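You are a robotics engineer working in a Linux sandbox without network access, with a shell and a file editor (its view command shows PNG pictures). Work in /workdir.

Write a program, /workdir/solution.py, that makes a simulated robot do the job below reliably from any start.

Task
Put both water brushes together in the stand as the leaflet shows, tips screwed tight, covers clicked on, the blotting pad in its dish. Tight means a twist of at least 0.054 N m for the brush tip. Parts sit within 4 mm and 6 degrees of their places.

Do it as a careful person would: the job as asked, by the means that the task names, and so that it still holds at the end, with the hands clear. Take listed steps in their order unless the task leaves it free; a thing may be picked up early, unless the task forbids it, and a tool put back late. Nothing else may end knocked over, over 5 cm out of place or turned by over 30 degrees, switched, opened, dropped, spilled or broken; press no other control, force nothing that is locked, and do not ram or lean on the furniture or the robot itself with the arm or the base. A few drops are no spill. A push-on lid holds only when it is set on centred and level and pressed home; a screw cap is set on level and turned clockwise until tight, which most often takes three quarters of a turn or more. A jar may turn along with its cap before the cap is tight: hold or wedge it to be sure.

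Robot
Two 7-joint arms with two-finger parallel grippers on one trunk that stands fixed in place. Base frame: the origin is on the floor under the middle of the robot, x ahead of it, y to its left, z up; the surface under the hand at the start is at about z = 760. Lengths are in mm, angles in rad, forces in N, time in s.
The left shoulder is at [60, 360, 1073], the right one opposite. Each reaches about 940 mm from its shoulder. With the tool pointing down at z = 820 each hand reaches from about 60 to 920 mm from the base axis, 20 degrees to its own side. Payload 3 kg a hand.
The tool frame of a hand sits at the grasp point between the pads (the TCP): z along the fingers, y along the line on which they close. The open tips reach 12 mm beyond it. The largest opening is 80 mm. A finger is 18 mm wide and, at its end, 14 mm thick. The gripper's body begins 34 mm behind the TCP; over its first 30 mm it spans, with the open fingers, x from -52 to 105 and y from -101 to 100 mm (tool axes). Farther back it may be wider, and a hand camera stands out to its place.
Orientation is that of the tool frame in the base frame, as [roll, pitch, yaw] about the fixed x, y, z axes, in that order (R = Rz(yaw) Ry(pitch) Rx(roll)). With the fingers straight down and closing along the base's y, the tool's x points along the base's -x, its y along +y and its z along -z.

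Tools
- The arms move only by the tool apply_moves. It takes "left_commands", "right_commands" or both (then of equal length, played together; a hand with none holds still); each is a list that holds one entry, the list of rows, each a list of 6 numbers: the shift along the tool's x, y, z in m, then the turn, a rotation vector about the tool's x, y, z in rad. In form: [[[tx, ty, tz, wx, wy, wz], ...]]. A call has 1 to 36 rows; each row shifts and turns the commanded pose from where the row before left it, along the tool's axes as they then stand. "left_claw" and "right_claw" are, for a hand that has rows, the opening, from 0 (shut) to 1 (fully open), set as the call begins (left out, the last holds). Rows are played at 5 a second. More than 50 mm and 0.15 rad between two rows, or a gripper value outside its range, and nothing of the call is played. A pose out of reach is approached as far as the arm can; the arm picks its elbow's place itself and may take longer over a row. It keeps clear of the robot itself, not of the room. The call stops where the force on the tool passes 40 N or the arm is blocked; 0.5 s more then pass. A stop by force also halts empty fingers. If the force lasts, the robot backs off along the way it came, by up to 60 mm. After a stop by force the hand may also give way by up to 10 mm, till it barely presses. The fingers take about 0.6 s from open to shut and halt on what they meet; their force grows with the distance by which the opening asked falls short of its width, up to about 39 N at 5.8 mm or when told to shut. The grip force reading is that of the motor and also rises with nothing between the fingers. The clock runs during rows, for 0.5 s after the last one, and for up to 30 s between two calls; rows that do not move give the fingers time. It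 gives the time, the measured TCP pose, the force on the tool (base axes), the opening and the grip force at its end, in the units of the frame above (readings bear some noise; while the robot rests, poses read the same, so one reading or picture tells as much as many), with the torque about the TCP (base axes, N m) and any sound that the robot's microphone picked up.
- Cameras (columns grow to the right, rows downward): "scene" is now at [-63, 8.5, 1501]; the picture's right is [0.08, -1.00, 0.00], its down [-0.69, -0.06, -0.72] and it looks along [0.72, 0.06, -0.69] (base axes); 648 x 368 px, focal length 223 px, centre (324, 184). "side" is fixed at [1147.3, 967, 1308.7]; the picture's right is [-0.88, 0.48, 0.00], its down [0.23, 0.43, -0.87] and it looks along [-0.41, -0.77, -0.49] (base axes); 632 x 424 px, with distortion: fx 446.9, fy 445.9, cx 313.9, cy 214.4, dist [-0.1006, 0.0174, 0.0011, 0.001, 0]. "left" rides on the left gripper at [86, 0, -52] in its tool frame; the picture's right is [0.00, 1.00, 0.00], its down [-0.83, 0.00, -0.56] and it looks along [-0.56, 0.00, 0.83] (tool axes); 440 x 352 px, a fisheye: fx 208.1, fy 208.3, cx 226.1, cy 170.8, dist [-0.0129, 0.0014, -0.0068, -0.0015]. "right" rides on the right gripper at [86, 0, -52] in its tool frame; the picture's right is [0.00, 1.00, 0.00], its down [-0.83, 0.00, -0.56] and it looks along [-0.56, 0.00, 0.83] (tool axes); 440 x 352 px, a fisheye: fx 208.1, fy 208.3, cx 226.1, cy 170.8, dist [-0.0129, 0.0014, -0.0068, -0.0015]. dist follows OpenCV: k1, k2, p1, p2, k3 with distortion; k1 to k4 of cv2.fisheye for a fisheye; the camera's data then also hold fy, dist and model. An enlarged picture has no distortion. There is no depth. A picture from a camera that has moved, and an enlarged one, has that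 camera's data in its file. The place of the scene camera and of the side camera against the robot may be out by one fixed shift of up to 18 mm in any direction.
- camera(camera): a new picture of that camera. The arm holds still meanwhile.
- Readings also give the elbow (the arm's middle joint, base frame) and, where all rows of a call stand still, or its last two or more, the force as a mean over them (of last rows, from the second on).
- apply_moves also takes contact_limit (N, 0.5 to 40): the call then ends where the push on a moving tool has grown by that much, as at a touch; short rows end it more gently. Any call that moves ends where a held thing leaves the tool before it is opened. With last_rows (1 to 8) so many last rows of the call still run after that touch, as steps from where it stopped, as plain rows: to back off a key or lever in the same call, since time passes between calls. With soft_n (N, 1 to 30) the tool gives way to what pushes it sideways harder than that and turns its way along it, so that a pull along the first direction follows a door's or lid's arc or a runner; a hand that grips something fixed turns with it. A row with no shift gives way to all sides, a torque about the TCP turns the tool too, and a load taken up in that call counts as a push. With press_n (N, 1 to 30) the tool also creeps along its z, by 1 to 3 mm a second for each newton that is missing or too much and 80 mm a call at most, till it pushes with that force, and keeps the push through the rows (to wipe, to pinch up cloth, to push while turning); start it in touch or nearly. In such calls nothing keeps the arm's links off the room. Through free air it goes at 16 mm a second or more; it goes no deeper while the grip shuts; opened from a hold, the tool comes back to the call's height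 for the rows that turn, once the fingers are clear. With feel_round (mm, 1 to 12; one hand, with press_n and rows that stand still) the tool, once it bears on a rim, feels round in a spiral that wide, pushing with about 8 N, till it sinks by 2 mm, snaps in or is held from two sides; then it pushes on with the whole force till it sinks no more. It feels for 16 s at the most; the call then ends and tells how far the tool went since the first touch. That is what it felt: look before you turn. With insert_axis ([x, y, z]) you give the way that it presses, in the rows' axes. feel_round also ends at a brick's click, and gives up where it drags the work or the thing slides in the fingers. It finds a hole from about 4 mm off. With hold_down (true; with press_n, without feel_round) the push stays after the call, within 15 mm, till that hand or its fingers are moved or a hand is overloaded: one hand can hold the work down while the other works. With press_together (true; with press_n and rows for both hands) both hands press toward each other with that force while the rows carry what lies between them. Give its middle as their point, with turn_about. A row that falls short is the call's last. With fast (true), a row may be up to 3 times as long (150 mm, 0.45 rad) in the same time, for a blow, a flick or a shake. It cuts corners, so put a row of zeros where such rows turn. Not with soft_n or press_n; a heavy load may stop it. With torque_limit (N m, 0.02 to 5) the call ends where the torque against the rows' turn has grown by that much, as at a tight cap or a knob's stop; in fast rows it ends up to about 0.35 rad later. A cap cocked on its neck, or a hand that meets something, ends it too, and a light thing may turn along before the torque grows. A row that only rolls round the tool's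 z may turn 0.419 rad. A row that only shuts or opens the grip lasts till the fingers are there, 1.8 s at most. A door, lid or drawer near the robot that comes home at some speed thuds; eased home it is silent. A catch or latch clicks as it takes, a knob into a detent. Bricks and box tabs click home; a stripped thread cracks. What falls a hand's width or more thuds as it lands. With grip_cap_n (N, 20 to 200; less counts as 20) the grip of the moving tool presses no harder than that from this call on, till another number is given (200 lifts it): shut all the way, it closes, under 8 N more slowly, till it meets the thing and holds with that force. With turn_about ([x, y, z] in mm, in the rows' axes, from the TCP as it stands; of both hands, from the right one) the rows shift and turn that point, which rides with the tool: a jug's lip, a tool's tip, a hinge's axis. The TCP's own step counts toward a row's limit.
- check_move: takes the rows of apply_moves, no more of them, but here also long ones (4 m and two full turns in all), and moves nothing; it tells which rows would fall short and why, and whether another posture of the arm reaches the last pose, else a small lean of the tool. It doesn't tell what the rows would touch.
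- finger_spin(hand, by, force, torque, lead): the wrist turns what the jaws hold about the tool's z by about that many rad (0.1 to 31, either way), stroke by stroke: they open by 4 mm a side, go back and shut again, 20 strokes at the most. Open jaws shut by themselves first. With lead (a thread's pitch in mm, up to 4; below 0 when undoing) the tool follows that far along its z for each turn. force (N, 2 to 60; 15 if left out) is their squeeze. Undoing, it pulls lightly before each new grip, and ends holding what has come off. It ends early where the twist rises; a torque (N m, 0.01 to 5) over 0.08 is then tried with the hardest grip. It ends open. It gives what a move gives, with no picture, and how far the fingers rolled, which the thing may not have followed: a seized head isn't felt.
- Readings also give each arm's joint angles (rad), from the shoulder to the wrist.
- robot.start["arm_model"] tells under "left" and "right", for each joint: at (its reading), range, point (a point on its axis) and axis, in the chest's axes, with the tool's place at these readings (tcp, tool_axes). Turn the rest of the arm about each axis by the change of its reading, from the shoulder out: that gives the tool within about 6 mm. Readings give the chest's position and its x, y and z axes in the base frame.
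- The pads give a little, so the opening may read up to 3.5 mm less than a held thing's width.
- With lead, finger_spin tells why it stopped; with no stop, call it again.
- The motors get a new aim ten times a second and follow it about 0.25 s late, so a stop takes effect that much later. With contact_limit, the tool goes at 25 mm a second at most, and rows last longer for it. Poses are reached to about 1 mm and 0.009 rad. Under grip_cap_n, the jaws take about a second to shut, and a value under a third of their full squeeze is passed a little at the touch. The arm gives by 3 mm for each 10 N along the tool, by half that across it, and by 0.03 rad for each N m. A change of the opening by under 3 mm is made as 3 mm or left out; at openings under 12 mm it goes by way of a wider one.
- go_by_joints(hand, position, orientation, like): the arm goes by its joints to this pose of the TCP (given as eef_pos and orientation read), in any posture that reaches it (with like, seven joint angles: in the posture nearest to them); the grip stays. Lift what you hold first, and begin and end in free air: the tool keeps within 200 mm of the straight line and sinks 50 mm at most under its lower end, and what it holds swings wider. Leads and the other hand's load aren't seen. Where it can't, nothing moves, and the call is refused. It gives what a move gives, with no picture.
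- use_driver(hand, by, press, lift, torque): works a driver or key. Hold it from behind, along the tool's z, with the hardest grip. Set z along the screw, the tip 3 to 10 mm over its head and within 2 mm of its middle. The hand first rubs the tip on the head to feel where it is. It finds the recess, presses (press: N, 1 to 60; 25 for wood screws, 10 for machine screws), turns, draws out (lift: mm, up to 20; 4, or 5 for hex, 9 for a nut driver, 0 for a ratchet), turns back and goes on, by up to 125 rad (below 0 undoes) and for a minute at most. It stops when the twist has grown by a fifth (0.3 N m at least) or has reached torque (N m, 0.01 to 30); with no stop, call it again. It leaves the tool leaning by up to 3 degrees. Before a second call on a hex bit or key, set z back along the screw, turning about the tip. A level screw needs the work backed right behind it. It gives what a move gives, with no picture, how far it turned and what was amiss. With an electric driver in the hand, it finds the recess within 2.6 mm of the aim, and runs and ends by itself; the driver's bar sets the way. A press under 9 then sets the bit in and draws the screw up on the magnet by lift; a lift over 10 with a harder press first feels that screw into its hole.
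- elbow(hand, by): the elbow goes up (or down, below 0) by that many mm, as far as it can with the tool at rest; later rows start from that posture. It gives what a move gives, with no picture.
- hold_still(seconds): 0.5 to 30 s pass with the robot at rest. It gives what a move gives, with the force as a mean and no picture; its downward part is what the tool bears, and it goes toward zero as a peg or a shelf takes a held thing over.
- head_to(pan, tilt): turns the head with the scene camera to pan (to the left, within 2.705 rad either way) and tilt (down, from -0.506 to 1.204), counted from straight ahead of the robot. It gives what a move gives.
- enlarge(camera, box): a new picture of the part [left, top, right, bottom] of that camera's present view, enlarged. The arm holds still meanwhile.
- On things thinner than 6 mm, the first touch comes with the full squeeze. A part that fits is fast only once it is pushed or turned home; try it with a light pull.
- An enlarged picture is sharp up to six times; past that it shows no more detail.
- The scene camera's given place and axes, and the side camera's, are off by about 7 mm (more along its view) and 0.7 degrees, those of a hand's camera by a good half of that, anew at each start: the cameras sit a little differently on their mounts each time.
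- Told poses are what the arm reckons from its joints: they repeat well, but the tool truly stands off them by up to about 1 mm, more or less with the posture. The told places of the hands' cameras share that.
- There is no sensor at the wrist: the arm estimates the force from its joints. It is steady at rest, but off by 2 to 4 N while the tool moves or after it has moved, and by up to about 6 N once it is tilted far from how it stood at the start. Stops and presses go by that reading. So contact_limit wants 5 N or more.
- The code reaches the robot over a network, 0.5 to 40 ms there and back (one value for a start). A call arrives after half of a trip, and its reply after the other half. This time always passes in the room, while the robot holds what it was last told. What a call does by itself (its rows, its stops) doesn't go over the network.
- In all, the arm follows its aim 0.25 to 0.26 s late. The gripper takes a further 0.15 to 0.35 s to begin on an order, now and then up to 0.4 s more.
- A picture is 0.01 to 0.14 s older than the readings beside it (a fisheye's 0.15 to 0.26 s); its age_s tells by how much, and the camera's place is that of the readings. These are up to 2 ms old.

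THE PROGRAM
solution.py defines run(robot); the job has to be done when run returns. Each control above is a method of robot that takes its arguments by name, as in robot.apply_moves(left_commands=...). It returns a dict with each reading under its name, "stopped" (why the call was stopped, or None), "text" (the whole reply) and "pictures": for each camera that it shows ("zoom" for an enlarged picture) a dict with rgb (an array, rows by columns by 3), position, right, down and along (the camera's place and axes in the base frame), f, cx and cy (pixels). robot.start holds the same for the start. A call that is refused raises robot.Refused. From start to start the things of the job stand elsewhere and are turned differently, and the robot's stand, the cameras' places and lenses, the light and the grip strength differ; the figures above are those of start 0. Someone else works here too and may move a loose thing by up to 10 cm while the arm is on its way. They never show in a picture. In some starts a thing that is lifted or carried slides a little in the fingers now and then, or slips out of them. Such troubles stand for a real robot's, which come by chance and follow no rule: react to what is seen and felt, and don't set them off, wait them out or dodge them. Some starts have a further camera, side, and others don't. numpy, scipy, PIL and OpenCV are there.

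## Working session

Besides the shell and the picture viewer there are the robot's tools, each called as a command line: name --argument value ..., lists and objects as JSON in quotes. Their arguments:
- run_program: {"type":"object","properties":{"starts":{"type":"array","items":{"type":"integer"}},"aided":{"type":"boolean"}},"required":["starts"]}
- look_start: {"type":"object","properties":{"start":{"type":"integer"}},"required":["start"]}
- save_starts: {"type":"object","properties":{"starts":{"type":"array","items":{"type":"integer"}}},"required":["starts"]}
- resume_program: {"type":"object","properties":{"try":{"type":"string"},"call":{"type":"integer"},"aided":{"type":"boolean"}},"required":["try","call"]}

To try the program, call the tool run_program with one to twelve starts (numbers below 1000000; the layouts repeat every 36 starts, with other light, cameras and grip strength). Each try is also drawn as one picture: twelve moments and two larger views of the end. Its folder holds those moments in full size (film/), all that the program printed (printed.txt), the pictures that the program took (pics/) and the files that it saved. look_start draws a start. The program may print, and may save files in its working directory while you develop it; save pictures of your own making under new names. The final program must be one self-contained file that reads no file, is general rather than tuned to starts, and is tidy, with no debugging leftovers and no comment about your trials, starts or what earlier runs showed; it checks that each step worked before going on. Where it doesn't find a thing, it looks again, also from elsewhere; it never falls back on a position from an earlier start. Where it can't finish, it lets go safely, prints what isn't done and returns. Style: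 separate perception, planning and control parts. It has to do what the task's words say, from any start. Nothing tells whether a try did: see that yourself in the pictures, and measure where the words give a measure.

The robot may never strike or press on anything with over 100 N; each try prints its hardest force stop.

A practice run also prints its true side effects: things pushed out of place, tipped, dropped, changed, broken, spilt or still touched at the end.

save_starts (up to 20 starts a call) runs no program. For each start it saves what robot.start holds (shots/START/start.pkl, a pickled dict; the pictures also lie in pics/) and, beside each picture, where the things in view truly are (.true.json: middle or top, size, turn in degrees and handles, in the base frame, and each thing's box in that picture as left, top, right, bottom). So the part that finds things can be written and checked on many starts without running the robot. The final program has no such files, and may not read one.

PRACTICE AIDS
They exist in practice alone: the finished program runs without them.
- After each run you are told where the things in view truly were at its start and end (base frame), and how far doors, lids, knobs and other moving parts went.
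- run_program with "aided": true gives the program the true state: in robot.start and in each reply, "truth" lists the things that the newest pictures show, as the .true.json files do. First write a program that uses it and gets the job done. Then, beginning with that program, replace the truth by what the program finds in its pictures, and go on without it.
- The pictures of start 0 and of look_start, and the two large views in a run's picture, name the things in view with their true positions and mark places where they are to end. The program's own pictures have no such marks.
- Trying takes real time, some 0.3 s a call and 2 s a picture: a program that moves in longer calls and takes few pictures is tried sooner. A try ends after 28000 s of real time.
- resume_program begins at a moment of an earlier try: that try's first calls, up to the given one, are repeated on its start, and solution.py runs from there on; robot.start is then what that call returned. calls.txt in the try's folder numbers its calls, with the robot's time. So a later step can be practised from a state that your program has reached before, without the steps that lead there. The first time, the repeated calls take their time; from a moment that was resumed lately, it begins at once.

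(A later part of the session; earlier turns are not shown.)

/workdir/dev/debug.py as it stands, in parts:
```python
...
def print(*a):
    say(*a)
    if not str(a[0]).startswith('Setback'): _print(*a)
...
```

```bash
cd /workdir && ls runs | tail -12; grep -E "TAKE|Setback|close_on|shove|STOP|fit trial|last_look" runs/041_start16/trace.txt | head -50 | cut -c1-220; cat dev/stress.py
```

```text
040_start39
040_start48
040_start49
040_start57
041_start12
041_start14
041_start16
041_start22
041_start32
041_start37
041_start49
041_start5
[123 144s]  fit trial magenta pad [ 683.44 -279.7   776.36] hd -141 tilt 3.1 sup 0.86 cov 0.92 d [ 1.03 -0.16 -3.67] [-0.7  -3.06 -0.34]  true [-0.44 -0.3   0.64] yaw -128.0 tilt 0
[123 144s] TAKE magenta pad fetch right bite 10.0 off [-0.   -1.25 26.11] toolz [-0.    0.21 -0.98] open 54 cost 1.0/2.0 way [ 0.  0. 45.]
[136 160s]  fit last_look magenta pad [ 683.75 -279.86  775.68] hd -110 tilt 1.5 sup 0.84 cov 0.96 d [ 0.04 -0.33 -0.68] [1.17 1.62 0.02]  true [-0.75 -0.14  1.32] yaw -128.0 tilt 0
[143 171s] close_on right magenta pad w 39.5 F 18.1 dz -0.4 
[209 253s]  fit trial orange tip [666.42 -37.76 771.82] hd 137 tilt 101.6 sup 0.86 cov 0.98 d [-0.22  0.98 -0.49] [ 1.88 -1.56  0.01]  true [-0.42 -0.24  0.18] yaw 171.0 tilt 102
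[209 253s]  fit trial orange tip [686.48 -57.08 770.66] hd -38 tilt 94.7 sup 0.43 cov 0.86 d [-2.31  0.51  3.22] [7.03 5.24 0.01]  true [-20.48  19.08   1.34] yaw 171.0 tilt 102
[234 287s]  fit trial blue cover [ 688.26 -191.76  773.33] hd -179 tilt 90.1 sup 0.99 cov 0.93 d [-1.56  0.64  0.17] [ 1.45 -0.09  0.  ] open 1.60 true [-0.26 -0.24 -0.33] yaw 90.0 tilt 90
[234 287s]  fit trial blue cover [ 689.55 -191.73  773.31] hd 1 tilt 88.9 sup 0.95 cov 0.93 d [-1.59 -0.68  1.12] [ 1.39  1.14 -0.02] open -1.60 true [-1.55 -0.27 -0.31] yaw 90.0 tilt 90
[257 317s]  fit trial blue barrel [790.74  21.05 780.62] hd -90 tilt 89.8 sup 0.87 cov 0.89 d [-2.01 -0.39 -4.54] [0.2  0.19 0.  ]  true [-0.74  8.95 -0.62] yaw -180.0 tilt 90
[257 317s]  fit trial blue barrel [792.84  17.93 778.83] hd -90 tilt 90.0 sup 0.64 cov 0.91 d [-2.48  3.78 -1.42] [-0.03 -0.29  0.01]  true [-2.84 12.07  1.17] yaw -180.0 tilt 90
[257 317s]  fit trial blue barrel [790.73  30.16 780.51] hd 90 tilt 90.2 sup 0.95 cov 0.89 d [-2.09  0.41  4.65] [ 0.22 -0.16  0.  ]  true [-0.73 -0.16 -0.51] yaw -180.0 tilt 90
[257 317s]  fit trial blue barrel [789.79  31.18 786.38] hd 90 tilt 94.9 sup 0.60 cov 0.88 d [-0.58 -4.15  5.68] [-4.94  0.48  0.02]  true [ 0.21 -1.18 -6.38] yaw -180.0 tilt 90
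[257 317s] TAKE blue barrel fetch left bite 9.0 off [ 1.94  0.   50.48] toolz [-0.97 -0.   -0.24] open 27 cost 0.1/2.8 way [ 0.  0. 45.]
[265 329s]  fit last_look blue barrel [790.41  30.2  780.49] hd 90 tilt 89.8 sup 0.94 cov 0.93 d [-0.06 -0.31  0.03] [ 0.02  0.4  -0.  ]  true [-0.41 -0.2  -0.49] yaw -180.0 tilt 90
[269 337s] close_on left blue barrel w 16.4 F 18.0 dz 0.7 
[332 418s]  fit trial orange barrel [ 790.47 -269.37  780.07] hd -90 tilt 90.0 sup 0.92 cov 0.98 d [-4.51  0.02  1.82] [0.12 0.03 0.  ]  true [-0.47 -0.63 -0.07] yaw 0.0 tilt 90
[332 418s]  fit trial orange barrel [ 789.62 -269.3   780.66] hd -90 tilt 89.9 sup 0.84 cov 0.98 d [0.87 3.92 1.75] [ 0.09 -0.16  0.  ]  true [ 0.38 -0.7  -0.66] yaw 0.0 tilt 90
[332 418s]  fit trial orange barrel [ 790.45 -260.4   780.07] hd 90 tilt 90.0 sup 0.84 cov 0.98 d [-4.51 -0.02 -1.84] [ 0.14  0.01 -0.  ]  true [-0.45 -9.6  -0.07] yaw 0.0 tilt 90
[332 418s]  fit trial orange barrel [ 789.57 -260.32  780.66] hd 90 tilt 90.1 sup 0.73 cov 0.98 d [-0.9   3.91 -1.77] [-0.12 -0.13  0.  ]  true [ 0.43 -9.68 -0.66] yaw 0.0 tilt 90
[354 444s]  fit trial orange cover [ 865.43 -255.73  767.15] hd 90 tilt 89.6 sup 0.87 cov 0.99 d [-0.06  1.02  0.7 ] [-0.3   0.39 -0.  ] open 0.63 true [-0.43 -0.27  0.85] yaw 180.0 tilt 90
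[354 444s]  fit trial orange cover [ 865.39 -255.37  766.91] hd -90 tilt 89.9 sup 0.80 cov 0.98 d [-0.31 -0.98 -1.06] [-0.07  0.15 -0.  ] open -0.62 true [-0.39 -0.63  1.09] yaw 180.0 tilt 90
[354 444s] TAKE orange barrel fetch right bite 9.0 off [ 1.94 -0.   50.48] toolz [-0.97  0.   -0.24] open 27 cost 0.1/2.5 way [ 0.  0. 45.]
[360 452s]  fit last_look orange barrel [ 790.03 -269.82  780.46] hd -90 tilt 89.8 sup 0.97 cov 0.92 d [0.37 0.45 0.44] [0.05 0.21 0.  ]  true [-0.03 -0.18 -0.46] yaw 0.0 tilt 90
[366 462s] close_on right orange barrel w 16.4 F 19.4 dz 0.8 
[383 493s] Setback: stress drop.
[406 522s]  fit trial orange barrel [ 865.55 -263.53  764.34] hd 93 tilt 84.7 sup 0.56 cov 0.57 d [ 1.6  -1.08  2.1 ] [2.67 5.31 0.05]  true [-174.55  107.53   49.66] yaw 90.0 tilt 0
[406 522s]  fit trial orange barrel [ 866.46 -266.6   765.13] hd 90 tilt 92.4 sup 0.62 cov 0.59 d [-0.4  -2.99 -0.99] [-2.41  0.31 -0.01]  true [-175.46  110.6    48.87] yaw 90.0 tilt 0
[406 522s]  fit trial orange barrel [ 866.74 -277.34  758.15] hd -86 tilt 104.8 sup 0.50 cov 0.60 d [-3.02  0.4   2.89] [  3.85 -14.82   0.12]  true [-175.74  121.34   55.85] yaw 90.0 tilt 0
[406 522s]  fit trial orange barrel [ 865.89 -278.92  760.94] hd -88 tilt 101.7 sup 0.56 cov 0.63 d [1.08 0.48 4.41] [-11.67  -1.73  -0.01]  true [-174.89  122.92   53.06] yaw 90.0 tilt 0
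[406 522s]  fit trial orange barrel [ 866.17 -267.25  756.69] hd 0 tilt 0.0 sup 0.45 cov 0.70 d [ -0.66   2.86 -10.14] [  0.    0.  -16.6]  true [-175.17  111.25   57.31] yaw 90.0 tilt 0
[406 522s] choose_shove orange barrel right bite 2.7 off [ -2.9   -7.97 -20.35] toolz [0.24 0.97 0.04] open 0 cost 1.0/23.6 way [ 0.  0. 45.] push [ 0.24 45.    0.  ] cpu 5.5
[406 522s] TAKE orange barrel shift right bite 0.9 off [ -1.2  -11.39  32.59] toolz [0.1  0.99 0.12] open 17 cost 17.2/19.2 way [ 0.  0. 45.]
[414 540s]  fit last_look orange barrel [ 866.02 -263.01  765.85] hd 90 tilt 97.3 sup 0.62 cov 0.57 d [-0.47 -1.25  3.58] [-4.84  0.15 -0.  ]  true [-175.02  107.01   48.15] yaw 90.0 tilt 0
[421 551s] close_on right orange barrel w 14.0 F 19.3 dz 0.1 
[422 553s] Setback: there is no place to lay the orange barrel.
[448 595s]  fit trial orange barrel [ 863.93 -264.91  763.51] hd 91 tilt 83.4 sup 0.57 cov 0.57 d [-0.62 -1.08  1.5 ] [ 0.87  6.57 -0.04]  true [-173.93  108.91   49.49] yaw 90.0 tilt 0
[448 595s]  fit trial orange barrel [ 865.79 -262.74  761.25] hd 91 tilt 78.4 sup 0.53 cov 0.65 d [0.82 3.26 3.73] [11.55 -1.47 -0.02]  true [-175.79  106.74   51.75] yaw 90.0 tilt 0
[448 595s]  fit trial orange barrel [ 864.2  -279.96  761.66] hd -89 tilt 97.5 sup 0.66 cov 0.56 d [-1.37  0.97  4.62] [ 1.11 -7.46  0.03]  true [-174.2   123.96   51.34] yaw 90.0 tilt 0
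[448 595s]  fit trial orange barrel [ 865.83 -278.55  759.25] hd -87 tilt 102.4 sup 0.54 cov 0.63 d [-0.53  3.4   3.29] [-12.38  -2.81   0.03]  true [-175.83  122.55   53.75] yaw 90.0 tilt 0
[448 595s]  fit trial orange barrel [ 865.07 -262.32  760.54] hd 0 tilt 0.0 sup 0.47 cov 0.70 d [-0.01  8.55 -7.57] [  0.     0.   -17.57]  true [-175.07  106.32   52.46] yaw 90.0 tilt 0
[448 595s] choose_shove orange barrel None 
[448 595s] Setback: the orange barrel cannot be reached.
[471 629s]  fit trial orange barrel [ 863.87 -265.45  763.05] hd 91 tilt 82.8 sup 0.58 cov 0.57 d [ 0.18 -0.96  0.57] [ 0.87  7.22 -0.02]  true [-173.87  109.45   49.95] yaw 90.0 tilt 0
[471 629s]  fit trial orange barrel [ 865.96 -264.38  759.82] hd 91 tilt 79.8 sup 0.56 cov 0.64 d [1.14 3.28 1.67] [10.16 -0.92  0.01]  true [-175.96  108.38   53.18] yaw 90.0 tilt 0
[471 629s]  fit trial orange barrel [ 864.11 -278.    759.8 ] hd -89 tilt 99.8 sup 0.58 cov 0.57 d [-1.73  0.86  3.08] [ 1.06 -9.83 -0.01]  true [-174.11  122.     53.2 ] yaw 90.0 tilt 0
[471 629s]  fit trial orange barrel [ 865.89 -278.65  759.42] hd -88 tilt 101.2 sup 0.56 cov 0.63 d [-0.82  2.01  3.76] [-11.19  -2.27   0.02]  true [-175.89  122.65   53.58] yaw 90.0 tilt 0
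[471 629s]  fit trial orange barrel [ 864.96 -256.51  769.41] hd 0 tilt 0.0 sup 0.54 cov 0.68 d [ 0.07 13.97  2.6 ] [  0.    0.  -14.3]  true [-174.96  100.51   43.59] yaw 90.0 tilt 0
[471 629s] TAKE orange barrel shift right bite 5.6 off [-5.78 -0.   62.57] toolz [ 0.56 -0.   -0.83] open 27 cost 7.6/8.7 way [ 0.  0. 45.]
[477 638s]  fit last_look orange barrel [ 863.83 -258.12  773.53] hd 75 tilt 16.2 sup 0.30 cov 0.72 d [-0.7  -3.09  4.3 ] [-16.17   0.07  -0.05]  true [-173.83  102.12   39.47] yaw 90.0 tilt 0
[478 640s] Setback: the orange barrel is no longer where it was.

KEYS={0: [472, 244, 1083], 14: [562, 353, 1076], 22: [504, 156, 1075], 16: [408, 46, 1076], 32: [656, 219, 1073]}
MODE={}
_run2=run
def run(robot):
    for s,k in KEYS.items():
        if np.abs(np.array(robot.start['left_eef_pos'])-k).max()<1.5: MODE['s']=s; print('stress',s)
    _run2(robot)
def fool(j,step):
    say('FOOL',step); j.follow_stand(nudged(j.stand,np.array(step,float)),0)
_fetch=Job.fetch
def fetch(s,p):
    _fetch(s,p); m=MODE.get('s')
    if p.name not in MODE:
        MODE[p.name]=1
        if m==0 and p.name=='orange barrel': fool(s,(30,-25,0,0,0,0.1))
        if m==14 and p.name=='orange tip': fool(s,(20,25,0,0,0,-0.1))
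        if m==22 and p.name=='magenta pad': fool(s,(-25,40,0,0,0,0.15))
        if m==22 and p.name=='orange cover': fool(s,(8,-8,0,0,0,0.05))
_fit=Job.screw
def screw(s,p):
    if MODE.get('s')==0 and 'screw' not in MODE: MODE['screw']=1; fool(s,(25,20,0,0,0,0.05))
    _fit(s,p)
Job.screw=screw; Job.fetch=fetch
_seat=Job.post_watcher
def pw(s,*a):
    n=s.hold.part.name
    if MODE.get('s')==32 and 'drop'+n not in MODE and n in('magenta pad','blue barrel','blue tip','orange cover'):
        MODE['drop'+n]=1; say('DROP',n); s.hold.arm.grip(45 if n!='magenta pad' else 70); s.hold.arm.grip(0)
    if MODE.get('s') in(14,16) and 'drop'+n not in MODE and n in{14:('blue barrel','orange tip','blue cover'),16:('orange barrel','blue tip','orange cover')}[MODE['s']]:
        MODE['drop'+n]=1; say('DROP',n); h=s.hold; arm=h.arm
        arm.touch(shifted(arm.tool,Z*(max(812,arm.tool[2,3]-h.frame[2,3]+767)-arm.tool[2,3])),force=6); arm.grip(h.width+14); arm.move(shifted(arm.tool,-arm.tool[:3,2]*45+Z*25)); arm.move(shifted(arm.tool,Z*110)); arm.grip(0)
        raise Trouble('stress drop')
    return _seat(s,*a)
Job.post_watcher=pw
```

```bash
cd /workdir && cat dev/debug.py
```

```text
# ---- development hooks ----
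import pickle,time,traceback
np.set_printoptions(precision=2,suppress=True,linewidth=200)
LOG=[]; NOW={'n':0,'truth':None,'t':0,'pic':0}
TRACE=[]; _print=print
def say(*a): TRACE.append(' '.join(map(str,(f"[{NOW['n']} {NOW['t']:.0f}s]",*a))))
def print(*a):
    say(*a)
    if not str(a[0]).startswith('Setback'): _print(*a)
_call=Link.call
def call(self,name,**a):
    NOW['n']+=1
    if NOW['n']>2000 and 'finish' not in [f.name for f in traceback.extract_stack()]: raise RuntimeError('budget')
    try: r=_call(self,name,**a)
    except Trouble as t: say('REFUSED',str(t)[-40:],np.array(a.get('position',0)),np.array(a.get('like',0)),self.readings[a['hand']+'_joint angles'] if 'hand' in a else ''); raise
    NOW['t']=r.get('time',NOW['t'])
    if r.get('truth'): NOW['truth']=r['truth']
    if r.get('stopped') and 'changed by as mu' not in r['stopped']: say('STOP',name,r['stopped'][:150])
    for l in r['text'].splitlines():
        if l.startswith('heard'): say(l)
    return r
Link.call=call
_vi=View.__init__
def vi(self,picture,*a,**k):
    _vi(self,picture,*a,**k); self.n=NOW['n']
View.__init__=vi
def pack(v): return dict(n=v.n,rgb=np.clip(v.rgb,0,255).astype(np.uint8),frame=v.frame.copy(),focal=v.focal,centre=v.centre,screens=[(b.frame,b.half) for b in v.screens])
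VIEWS={}
def keep(views):
    for v in views: VIEWS[v.n]=pack(v)
    return [v.n for v in views]
def true_near(name,p):
    T=[t for t in NOW['truth'] or [] if name in t['name'] and t['name'].startswith(('brush','blot')) and 'centre' in t]
    if not T: return ''
    t=min(T,key=lambda t:np.linalg.norm(np.array(t['centre'])-p)); return f"true {np.array(t['centre'])-p} yaw {t.get('yaw')} tilt {t.get('tilt')}"
def bx(boxes): return [(b.frame,b.half) for b in boxes]
_fp=fit_part
def fit_part(views,part,guess,spread,others=(),boxes=(),pivot=None):
    f=_fp(views,part,guess,spread,others,boxes,pivot); m=transform(f.frame,part.shape.middle); who=traceback.extract_stack()[-2].name
    LOG.append(dict(what='fit',who=who,frames=[v.frame.copy() for v in views],views=keep(views),kind=part.kind,pieces=part.shape.pieces,colour=part.colour,guess=guess,spread=spread,pivot=pivot,boxes=bx(boxes),others=[(o.kind,o.colour,o.frame) for o in others],frame=f.frame,support=f.support,cover=f.cover,truth=NOW['truth']))
    d=inverse(guess)@f.frame; pv=part.shape.middle if pivot is None else pivot
    say(' fit',who,part.name,m,f'hd {heading_of(f.frame[:3,2])/DEG:.0f} tilt {math.acos(np.clip(f.frame[2,2],-1,1))/DEG:.1f} sup {f.support:.2f} cov {f.cover:.2f} d',transform(d,pv)-pv,turn_vector(d[:3,:3])/DEG,f'open {open_at_foot(views,f.frame,boxes):.2f}' if part.kind=='cover' and who in('trial','last_look') else '',true_near(part.kind,m) if part.kind!='brush' else '')
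    return f
_fs=fit_stand
def fit_stand(views,guess,boxes=(),**k):
    f=_fs(views,guess,boxes,**k)
    LOG.append(dict(what='stand',views=keep(views),guess=guess,boxes=bx(boxes),frame=f.frame,correction=f.correction,support=f.support))
    say(' stand',f.frame[:3,3],f'{heading_of(f.frame[:3,0])/DEG:.2f} sup {f.support:.2f}'); return f
_sp=spot_parts
def spot_parts(view,parts,*a):
    r=_sp(view,parts,*a); LOG.append(dict(what='spot',views=keep([view]),found=[(p.kind,p.colour,f) for p,f in r.items()],wanted=[(p.kind,p.colour) for p in parts],args=a[:3],truth=NOW['truth']))
    say(' spot missing',[p.name for p in parts if p not in r]); return r
def wrap(cls,name,show=lambda s,a,r:''):
    f=getattr(cls,name)
    def g(self,*a,**k):
        t=time.process_time(); r=f(self,*a,**k)
        say(name,*[x.name if isinstance(x,Part) else x.side for x in a if isinstance(x,(Part,Arm))],show(self,a,r),f'cpu {time.process_time()-t:.1f}' if time.process_time()-t>4 else ''); return r
    setattr(cls,name,g)
def gr(s,a,r):
    if r is None: return 'none'
    g=r.grasp; o=g.offset; return f'{r.arm.side} bite {g.bite:.1f} off {inverse(o)[:3,3]} toolz {inverse(o)[:3,2]} open {g.opening:.0f} cost {g.cost:.1f}/{r.cost:.1f} way {r.way[-2:][0]}'
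wrap(Bench,'calibrate',lambda s,a,r:f'{a[0].correction[:3,3]} {turn_vector(a[0].correction[:3,:3])/DEG} {a[0].balance}')
wrap(Bench,'measure_leaflet',lambda s,a,r:f'{transform(s.leaflet,(96.5,210,132.5))} {heading_of(s.leaflet[:3,0])/DEG:.1f}')
_take=Job.take
def take(s,p,R): say('TAKE',p.name,traceback.extract_stack()[-2].name,gr(s,0,R)); _take(s,p,R)
Job.take=take
wrap(Job,'choose_shove',lambda s,a,r:r and gr(s,0,r)+f' push {r.push}'); wrap(Job,'shove',lambda s,a,r:f'{a[0].hub}')
wrap(Job,'close_on',lambda s,a,r:f'w {a[0].opening} F {a[0].reading("gripper_force")} dz {a[0].tool[2,3]-a[3][2,3]:.1f}')
wrap(Job,'lower',lambda s,a,r:f'{r} left {s.hold.arm.tool[:3,3]-a[0][:3,3]} F {s.hold.arm.reading("wrist_force")} q {s.hold.arm.joints}')
wrap(Bench,'post_watcher',lambda s,a,r:r and f'{r.side} {r.tool[:3,3]} q {r.joints}'); wrap(Bench,'misplaced',lambda s,a,r:f'{[p.name for p in r]}'); wrap(Job,'lay_down'); wrap(Job,'let_go'); wrap(Bench,'search')
wrap(Job,'reach_over',lambda s,a,r:f'{r[0].side} q {r[0].joints}')
wrap(Arm,'spin',lambda s,a,r:f'{r} {s.tool[:3,3]} F {s.reading("wrist_force")} q7 {s.joints[6]}')
wrap(Arm,'press',lambda s,a,r:f'{a[0]} {r} {s.tool[:3,3]} F {s.reading("wrist_force")}')
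def yaws(s):
    if NOW['truth'] is None: return ''
    s.link.call('camera',camera=s.side); return [(t['centre'],t.get('yaw')) for t in NOW['truth'] if t['name'] in('brush barrel','brush stand')]
wrap(Arm,'spin',lambda s,a,r:yaws(s) if r[1] else '')
wrap(Job,'screw',lambda s,a,r:yaws(min(s.arms,key=lambda m:m.tool[2,3])))
_run=run
def run(robot):
    try: _run(robot)
    except Exception: traceback.print_exc(); print(traceback.format_exc())
    finally: print('setbacks',sum('Setback' in l for l in TRACE),'cpu',round(time.process_time())); open('trace.txt','w').write('\n'.join(TRACE)+'\n'); pickle.dump((LOG,VIEWS),open('log.pkl','wb'))
```

```bash
cd /workdir && cat > /tmp/q.py <<'E'
import re,glob,collections
rows=[]
for f in sorted(glob.glob('runs/0[34]*/trace.txt')):
    g=collections.OrderedDict()
    for l in open(f):
        m=re.match(r'\[(\d+) \d+s\]  fit trial (\w+ \w+) \[(.*?)\].* sup ([\d.]+) cov ([\d.]+)',l)
        if m: g.setdefault((m[1],m[2]),[]).append((float(m[4])+float(m[5]),m[4],m[5],m[3],l.split('true')[-1].strip()[:30] if 'true' in l else ''))
    for k,v in g.items(): rows.append((max(v),k,f.split('/')[1]))
rows.sort()
print(len(rows))
for r in rows[:45]:
    if r[2]!='041_start16': print(r)
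import numpy as np
print(np.percentile([r[0][0] for r in rows],[5,10,25,50]))
E
python3 /tmp/q.py
```

```text
164
((1.45, '0.60', '0.85', '580.97  68.2  780.77', '[-1.97  4.8   9.23] yaw -164.0'), ('735', 'orange tip'), '041_start14')
((1.5, '0.59', '0.91', ' 667.1  -104.08  777.39', '[ 0.9  -0.92 -0.39] yaw 174.0 '), ('125', 'magenta pad'), '041_start5')
((1.5299999999999998, '0.59', '0.94', ' 748.44 -179.6   770.71', '[ 0.56 -0.4   1.29] yaw 50.0 t'), ('244', 'orange tip'), '041_start5')
((1.62, '0.66', '0.96', '710.01  87.66 773.06', '[ 1.99 -0.66 -0.06] yaw 72.0 t'), ('755', 'blue cover'), '041_start22')
((1.65, '0.75', '0.90', '628.87 -93.06 811.08', '[ 0.13  0.06 -0.08] yaw 90.0 t'), ('176', 'magenta pad'), '041_start32')
((1.67, '0.76', '0.91', '579.63  71.83 786.94', '[-0.63  1.17  3.06] yaw -164.0'), ('777', 'orange tip'), '041_start14')
((1.67, '0.81', '0.86', ' 646.77 -137.28  767.79', '[-0.77 -0.72  2.21] yaw -28.0 '), ('1687', 'blue barrel'), '041_start5')
((1.67, '0.89', '0.78', '858.8  233.12 765.69', '[ 0.2  -1.12  0.31] yaw 3.0 ti'), ('455', 'blue tip'), '041_start12')
((1.6800000000000002, '0.75', '0.93', '652.56 -64.63 775.05', '[ 0.44 -0.37  0.95] yaw -16.0 '), ('133', 'magenta pad'), '041_start12')
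((1.6800000000000002, '0.81', '0.87', '853.25 -56.98 766.7 ', '[-1.25 -1.02  4.3 ] yaw -39.0 '), ('297', 'blue cover'), '041_start5')
((1.69, '0.76', '0.93', '505.44 -59.99 776.14', '[ 0.56 -0.01 -0.14] yaw 178.0 '), ('120', 'magenta pad'), '041_start32')
((1.69, '0.78', '0.91', '551.89 147.43 774.79', '[0.11 0.57 0.21] yaw 106.0 til'), ('127', 'magenta pad'), '041_start49')
((1.7000000000000002, '0.90', '0.80', '747.96  57.31 768.17', '[ 0.04  0.69 -0.17] yaw 39.0 t'), ('211', 'blue tip'), '041_start49')
((1.72, '0.85', '0.87', ' 651.34 -141.9   768.44', '[-0.34 -1.1   2.56] yaw -33.0 '), ('740', 'blue barrel'), '041_start5')
((1.73, '0.88', '0.85', ' 655.07 -123.01  769.43', '[-0.07  0.01  1.57] yaw -25.0 '), ('999', 'blue barrel'), '041_start5')
((1.73, '0.88', '0.85', ' 655.74 -122.06  769.2 ', '[-0.74 -0.94  1.8 ] yaw -25.0 '), ('1346', 'blue barrel'), '041_start5')
((1.73, '0.91', '0.82', '747.93  57.43 768.14', '[ 0.07  0.57 -0.14] yaw 39.0 t'), ('329', 'blue tip'), '041_start49')
((1.74, '0.91', '0.83', '747.56  58.16 768.44', '[ 0.44 -0.16 -0.44] yaw 36.0 t'), ('370', 'blue tip'), '041_start49')
((1.75, '0.84', '0.91', '683.32 -86.93 770.31', '[-0.32 -1.07  1.69] yaw -29.0 '), ('423', 'blue barrel'), '041_start5')
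((1.75, '0.88', '0.87', ' 636.62 -168.5   766.59', '[-0.62 -1.5   3.41] yaw -45.0 '), ('1772', 'blue barrel'), '041_start5')
((1.7599999999999998, '0.82', '0.94', ' 669.02 -113.24  772.6 ', '[-0.02  0.24 -0.6 ] yaw -29.0 '), ('1433', 'blue barrel'), '041_start5')
((1.7599999999999998, '0.82', '0.94', ' 675.38 -104.22  772.7 ', '[-0.38  0.22 -0.7 ] yaw -30.0 '), ('913', 'blue barrel'), '041_start5')
((1.76, '0.86', '0.90', ' 665.44 -111.8   770.06', '[-0.44 -1.2   1.94] yaw -26.0 '), ('1600', 'blue barrel'), '041_start5')
((1.77, '0.86', '0.91', '680.55  -3.16 774.41', '[-1.55  0.16 -1.41] yaw -90.0 '), ('345', 'blue cover'), '041_start5')
((1.77, '0.94', '0.83', '645.61 100.65 768.54', '[-0.61  0.35  0.46] yaw -119.0'), ('706', 'blue tip'), '041_start37')
[1.1715 1.22   1.76   1.825 ]
```

```bash
cd /workdir && cat runs/0[23]*/trace.txt | grep -o " fit [a-z_<>]* " | sort | uniq -c; sed -i 's/fit trial (/fit (?:trial|measure_loose) (/; s/0\[34\]/0[234]/' /tmp/q.py; sed -i 's/rows\[:45\]/rows[:50]/' /tmp/q.py; python3 /tmp/q.py | cut -c1-170
```

```text
    195  fit last_look 
    351  fit look_in_hand 
   1492  fit measure_lying 
    358  fit measure_seat 
    288  fit misplaced 
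     56  fit see_seated 
    112  fit take 
164
((1.45, '0.60', '0.85', '580.97  68.2  780.77', '[-1.97  4.8   9.23] yaw -164.0'), ('735', 'orange tip'), '041_start14')
((1.5, '0.59', '0.91', ' 667.1  -104.08  777.39', '[ 0.9  -0.92 -0.39] yaw 174.0 '), ('125', 'magenta pad'), '041_start5')
((1.5299999999999998, '0.59', '0.94', ' 748.44 -179.6   770.71', '[ 0.56 -0.4   1.29] yaw 50.0 t'), ('244', 'orange tip'), '041_start5')
((1.62, '0.66', '0.96', '710.01  87.66 773.06', '[ 1.99 -0.66 -0.06] yaw 72.0 t'), ('755', 'blue cover'), '041_start22')
((1.65, '0.75', '0.90', '628.87 -93.06 811.08', '[ 0.13  0.06 -0.08] yaw 90.0 t'), ('176', 'magenta pad'), '041_start32')
((1.67, '0.76', '0.91', '579.63  71.83 786.94', '[-0.63  1.17  3.06] yaw -164.0'), ('777', 'orange tip'), '041_start14')
((1.67, '0.81', '0.86', ' 646.77 -137.28  767.79', '[-0.77 -0.72  2.21] yaw -28.0 '), ('1687', 'blue barrel'), '041_start5')
((1.67, '0.89', '0.78', '858.8  233.12 765.69', '[ 0.2  -1.12  0.31] yaw 3.0 ti'), ('455', 'blue tip'), '041_start12')
((1.6800000000000002, '0.75', '0.93', '652.56 -64.63 775.05', '[ 0.44 -0.37  0.95] yaw -16.0 '), ('133', 'magenta pad'), '041_start12')
((1.6800000000000002, '0.81', '0.87', '853.25 -56.98 766.7 ', '[-1.25 -1.02  4.3 ] yaw -39.0 '), ('297', 'blue cover'), '041_start5')
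((1.69, '0.76', '0.93', '505.44 -59.99 776.14', '[ 0.56 -0.01 -0.14] yaw 178.0 '), ('120', 'magenta pad'), '041_start32')
((1.69, '0.78', '0.91', '551.89 147.43 774.79', '[0.11 0.57 0.21] yaw 106.0 til'), ('127', 'magenta pad'), '041_start49')
((1.7000000000000002, '0.90', '0.80', '747.96  57.31 768.17', '[ 0.04  0.69 -0.17] yaw 39.0 t'), ('211', 'blue tip'), '041_start49')
((1.72, '0.85', '0.87', ' 651.34 -141.9   768.44', '[-0.34 -1.1   2.56] yaw -33.0 '), ('740', 'blue barrel'), '041_start5')
((1.73, '0.88', '0.85', ' 655.07 -123.01  769.43', '[-0.07  0.01  1.57] yaw -25.0 '), ('999', 'blue barrel'), '041_start5')
((1.73, '0.88', '0.85', ' 655.74 -122.06  769.2 ', '[-0.74 -0.94  1.8 ] yaw -25.0 '), ('1346', 'blue barrel'), '041_start5')
((1.73, '0.91', '0.82', '747.93  57.43 768.14', '[ 0.07  0.57 -0.14] yaw 39.0 t'), ('329', 'blue tip'), '041_start49')
((1.74, '0.91', '0.83', '747.56  58.16 768.44', '[ 0.44 -0.16 -0.44] yaw 36.0 t'), ('370', 'blue tip'), '041_start49')
((1.75, '0.84', '0.91', '683.32 -86.93 770.31', '[-0.32 -1.07  1.69] yaw -29.0 '), ('423', 'blue barrel'), '041_start5')
((1.75, '0.88', '0.87', ' 636.62 -168.5   766.59', '[-0.62 -1.5   3.41] yaw -45.0 '), ('1772', 'blue barrel'), '041_start5')
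((1.7599999999999998, '0.82', '0.94', ' 669.02 -113.24  772.6 ', '[-0.02  0.24 -0.6 ] yaw -29.0 '), ('1433', 'blue barrel'), '041_start5')
((1.7599999999999998, '0.82', '0.94', ' 675.38 -104.22  772.7 ', '[-0.38  0.22 -0.7 ] yaw -30.0 '), ('913', 'blue barrel'), '041_start5')
((1.76, '0.86', '0.90', ' 665.44 -111.8   770.06', '[-0.44 -1.2   1.94] yaw -26.0 '), ('1600', 'blue barrel'), '041_start5')
((1.77, '0.86', '0.91', '680.55  -3.16 774.41', '[-1.55  0.16 -1.41] yaw -90.0 '), ('345', 'blue cover'), '041_start5')
((1.77, '0.94', '0.83', '645.61 100.65 768.54', '[-0.61  0.35  0.46] yaw -119.0'), ('706', 'blue tip'), '041_start37')
((1.7799999999999998, '0.96', '0.82', '747.71  57.29 768.4 ', '[ 0.29  0.71 -0.4 ] yaw 39.0 t'), ('277', 'blue tip'), '041_start49')
((1.78, '0.85', '0.93', '684.45 -87.57 769.81', '[-0.45 -0.43  2.19] yaw -30.0 '), ('786', 'blue barrel'), '041_start5')
((1.78, '0.85', '0.93', '684.84 -86.18 769.61', '[-0.84 -0.82  2.39] yaw -30.0 '), ('469', 'blue barrel'), '041_start5')
((1.78, '0.86', '0.92', '679.4  -98.86 769.85', '[-0.4  -0.14  2.15] yaw -30.0 '), ('1518', 'blue barrel'), '041_start5')
[1.1715 1.22   1.76   1.825 ]
```

```bash
cd /workdir && sed -i 's/trial|measure_loose/trial|measure_lying/' /tmp/q.py; sed -i 's/rows\[:50\]/rows[:48]/' /tmp/q.py; python3 /tmp/q.py | cut -c1-170
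```

```text
1023
((0.8700000000000001, '0.56', '0.31', '581.59   0.54 777.18', '[198.41 -21.54 123.82] yaw -3.'), ('1283', 'orange cover'), '040_start22')
((0.9099999999999999, '0.60', '0.31', '581.76   5.18 776.96', '[198.24  23.82 124.04] yaw 163'), ('1585', 'orange cover'), '040_start22')
((0.9199999999999999, '0.60', '0.32', '582.08 -10.12 776.1 ', '[197.92 -10.88 124.9 ] yaw -3.'), ('1132', 'orange cover'), '040_start22')
((0.9299999999999999, '0.61', '0.32', '582.45   6.32 776.27', '[197.55  22.68 124.73] yaw 163'), ('1434', 'orange cover'), '040_start22')
((0.9299999999999999, '0.62', '0.31', '581.73  -8.72 776.72', '[198.27 -12.28 124.28] yaw -3.'), ('981', 'orange cover'), '040_start22')
((0.95, '0.62', '0.33', '582.23   7.82 776.57', '[197.77  21.18 124.43] yaw 163'), ('1869', 'orange cover'), '040_start22')
((1.1400000000000001, '0.46', '0.68', '548.79 -82.29 774.8 ', '[-16.79  -4.71  19.2 ] yaw 61.'), ('723', 'blue tip'), '040_start32')
((1.15, '0.44', '0.71', '538.92 -70.61 769.34', '[ -6.92 -16.39  24.66] yaw 61.'), ('764', 'blue tip'), '040_start32')
((1.1600000000000001, '0.48', '0.68', '549.48 -80.29 774.99', '[-17.48  -6.71  19.01] yaw 61.'), ('670', 'blue tip'), '040_start32')
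((1.19, '0.46', '0.73', '546.45 -77.55 769.16', '[-14.45  -9.45  24.84] yaw 61.'), ('695', 'blue tip'), '040_start32')
((1.21, '0.47', '0.74', '551.72   5.21 771.3 ', '[-12.72   8.79  22.7 ] yaw 149'), ('614', 'blue tip'), '040_start32')
((1.24, '0.52', '0.72', '518.43 -96.14 771.06', '[13.57  9.14 22.94] yaw 61.0 t'), ('789', 'blue tip'), '040_start32')
((1.27, '0.49', '0.78', ' 540.02 -103.65  787.62', '[4.98 1.65 2.38] yaw 166.0 til'), ('1587', 'orange cover'), '040_start32')
((1.29, '0.53', '0.76', '551.73   2.95 770.4 ', '[-12.73  11.05  23.6 ] yaw 149'), ('569', 'blue tip'), '040_start32')
((1.45, '0.60', '0.85', '580.97  68.2  780.77', '[-1.97  4.8   9.23] yaw -164.0'), ('735', 'orange tip'), '041_start14')
((1.5, '0.59', '0.91', ' 667.1  -104.08  777.39', '[ 0.9  -0.92 -0.39] yaw 174.0 '), ('125', 'magenta pad'), '041_start5')
((1.5, '0.80', '0.70', '858.86 233.07 765.97', '[ 0.14 -1.07  0.03] yaw 3.0 ti'), ('176', 'blue tip'), '030_start12')
((1.5299999999999998, '0.59', '0.94', ' 748.44 -179.6   770.71', '[ 0.56 -0.4   1.29] yaw 50.0 t'), ('244', 'orange tip'), '041_start5')
((1.5499999999999998, '0.70', '0.85', '545.95 259.05 765.07', ''), ('767', 'blue tip'), '035_start57')
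((1.56, '0.71', '0.85', '545.79 258.92 764.91', ''), ('567', 'blue tip'), '035_start57')
((1.56, '0.71', '0.85', '545.88 258.82 764.92', ''), ('747', 'blue tip'), '035_start57')
((1.56, '0.71', '0.85', '545.95 258.84 764.8 ', ''), ('647', 'blue tip'), '035_start57')
((1.56, '0.72', '0.84', '545.89 258.97 765.13', ''), ('607', 'blue tip'), '035_start57')
((1.5699999999999998, '0.63', '0.94', '846.47 104.62 773.93', '[-1.47  0.38  2.07] yaw -163.0'), ('113', 'magenta pad'), '031_start25')
((1.5699999999999998, '0.72', '0.85', '545.95 258.76 765.25', ''), ('587', 'blue tip'), '035_start57')
((1.5699999999999998, '0.73', '0.84', '545.72 258.78 765.19', ''), ('687', 'blue tip'), '035_start57')
((1.58, '0.73', '0.85', '545.89 258.71 764.68', ''), ('627', 'blue tip'), '035_start57')
((1.58, '0.74', '0.84', '545.96 258.83 764.85', ''), ('727', 'blue tip'), '035_start57')
[1.611 1.72  1.82  1.88 ]
```

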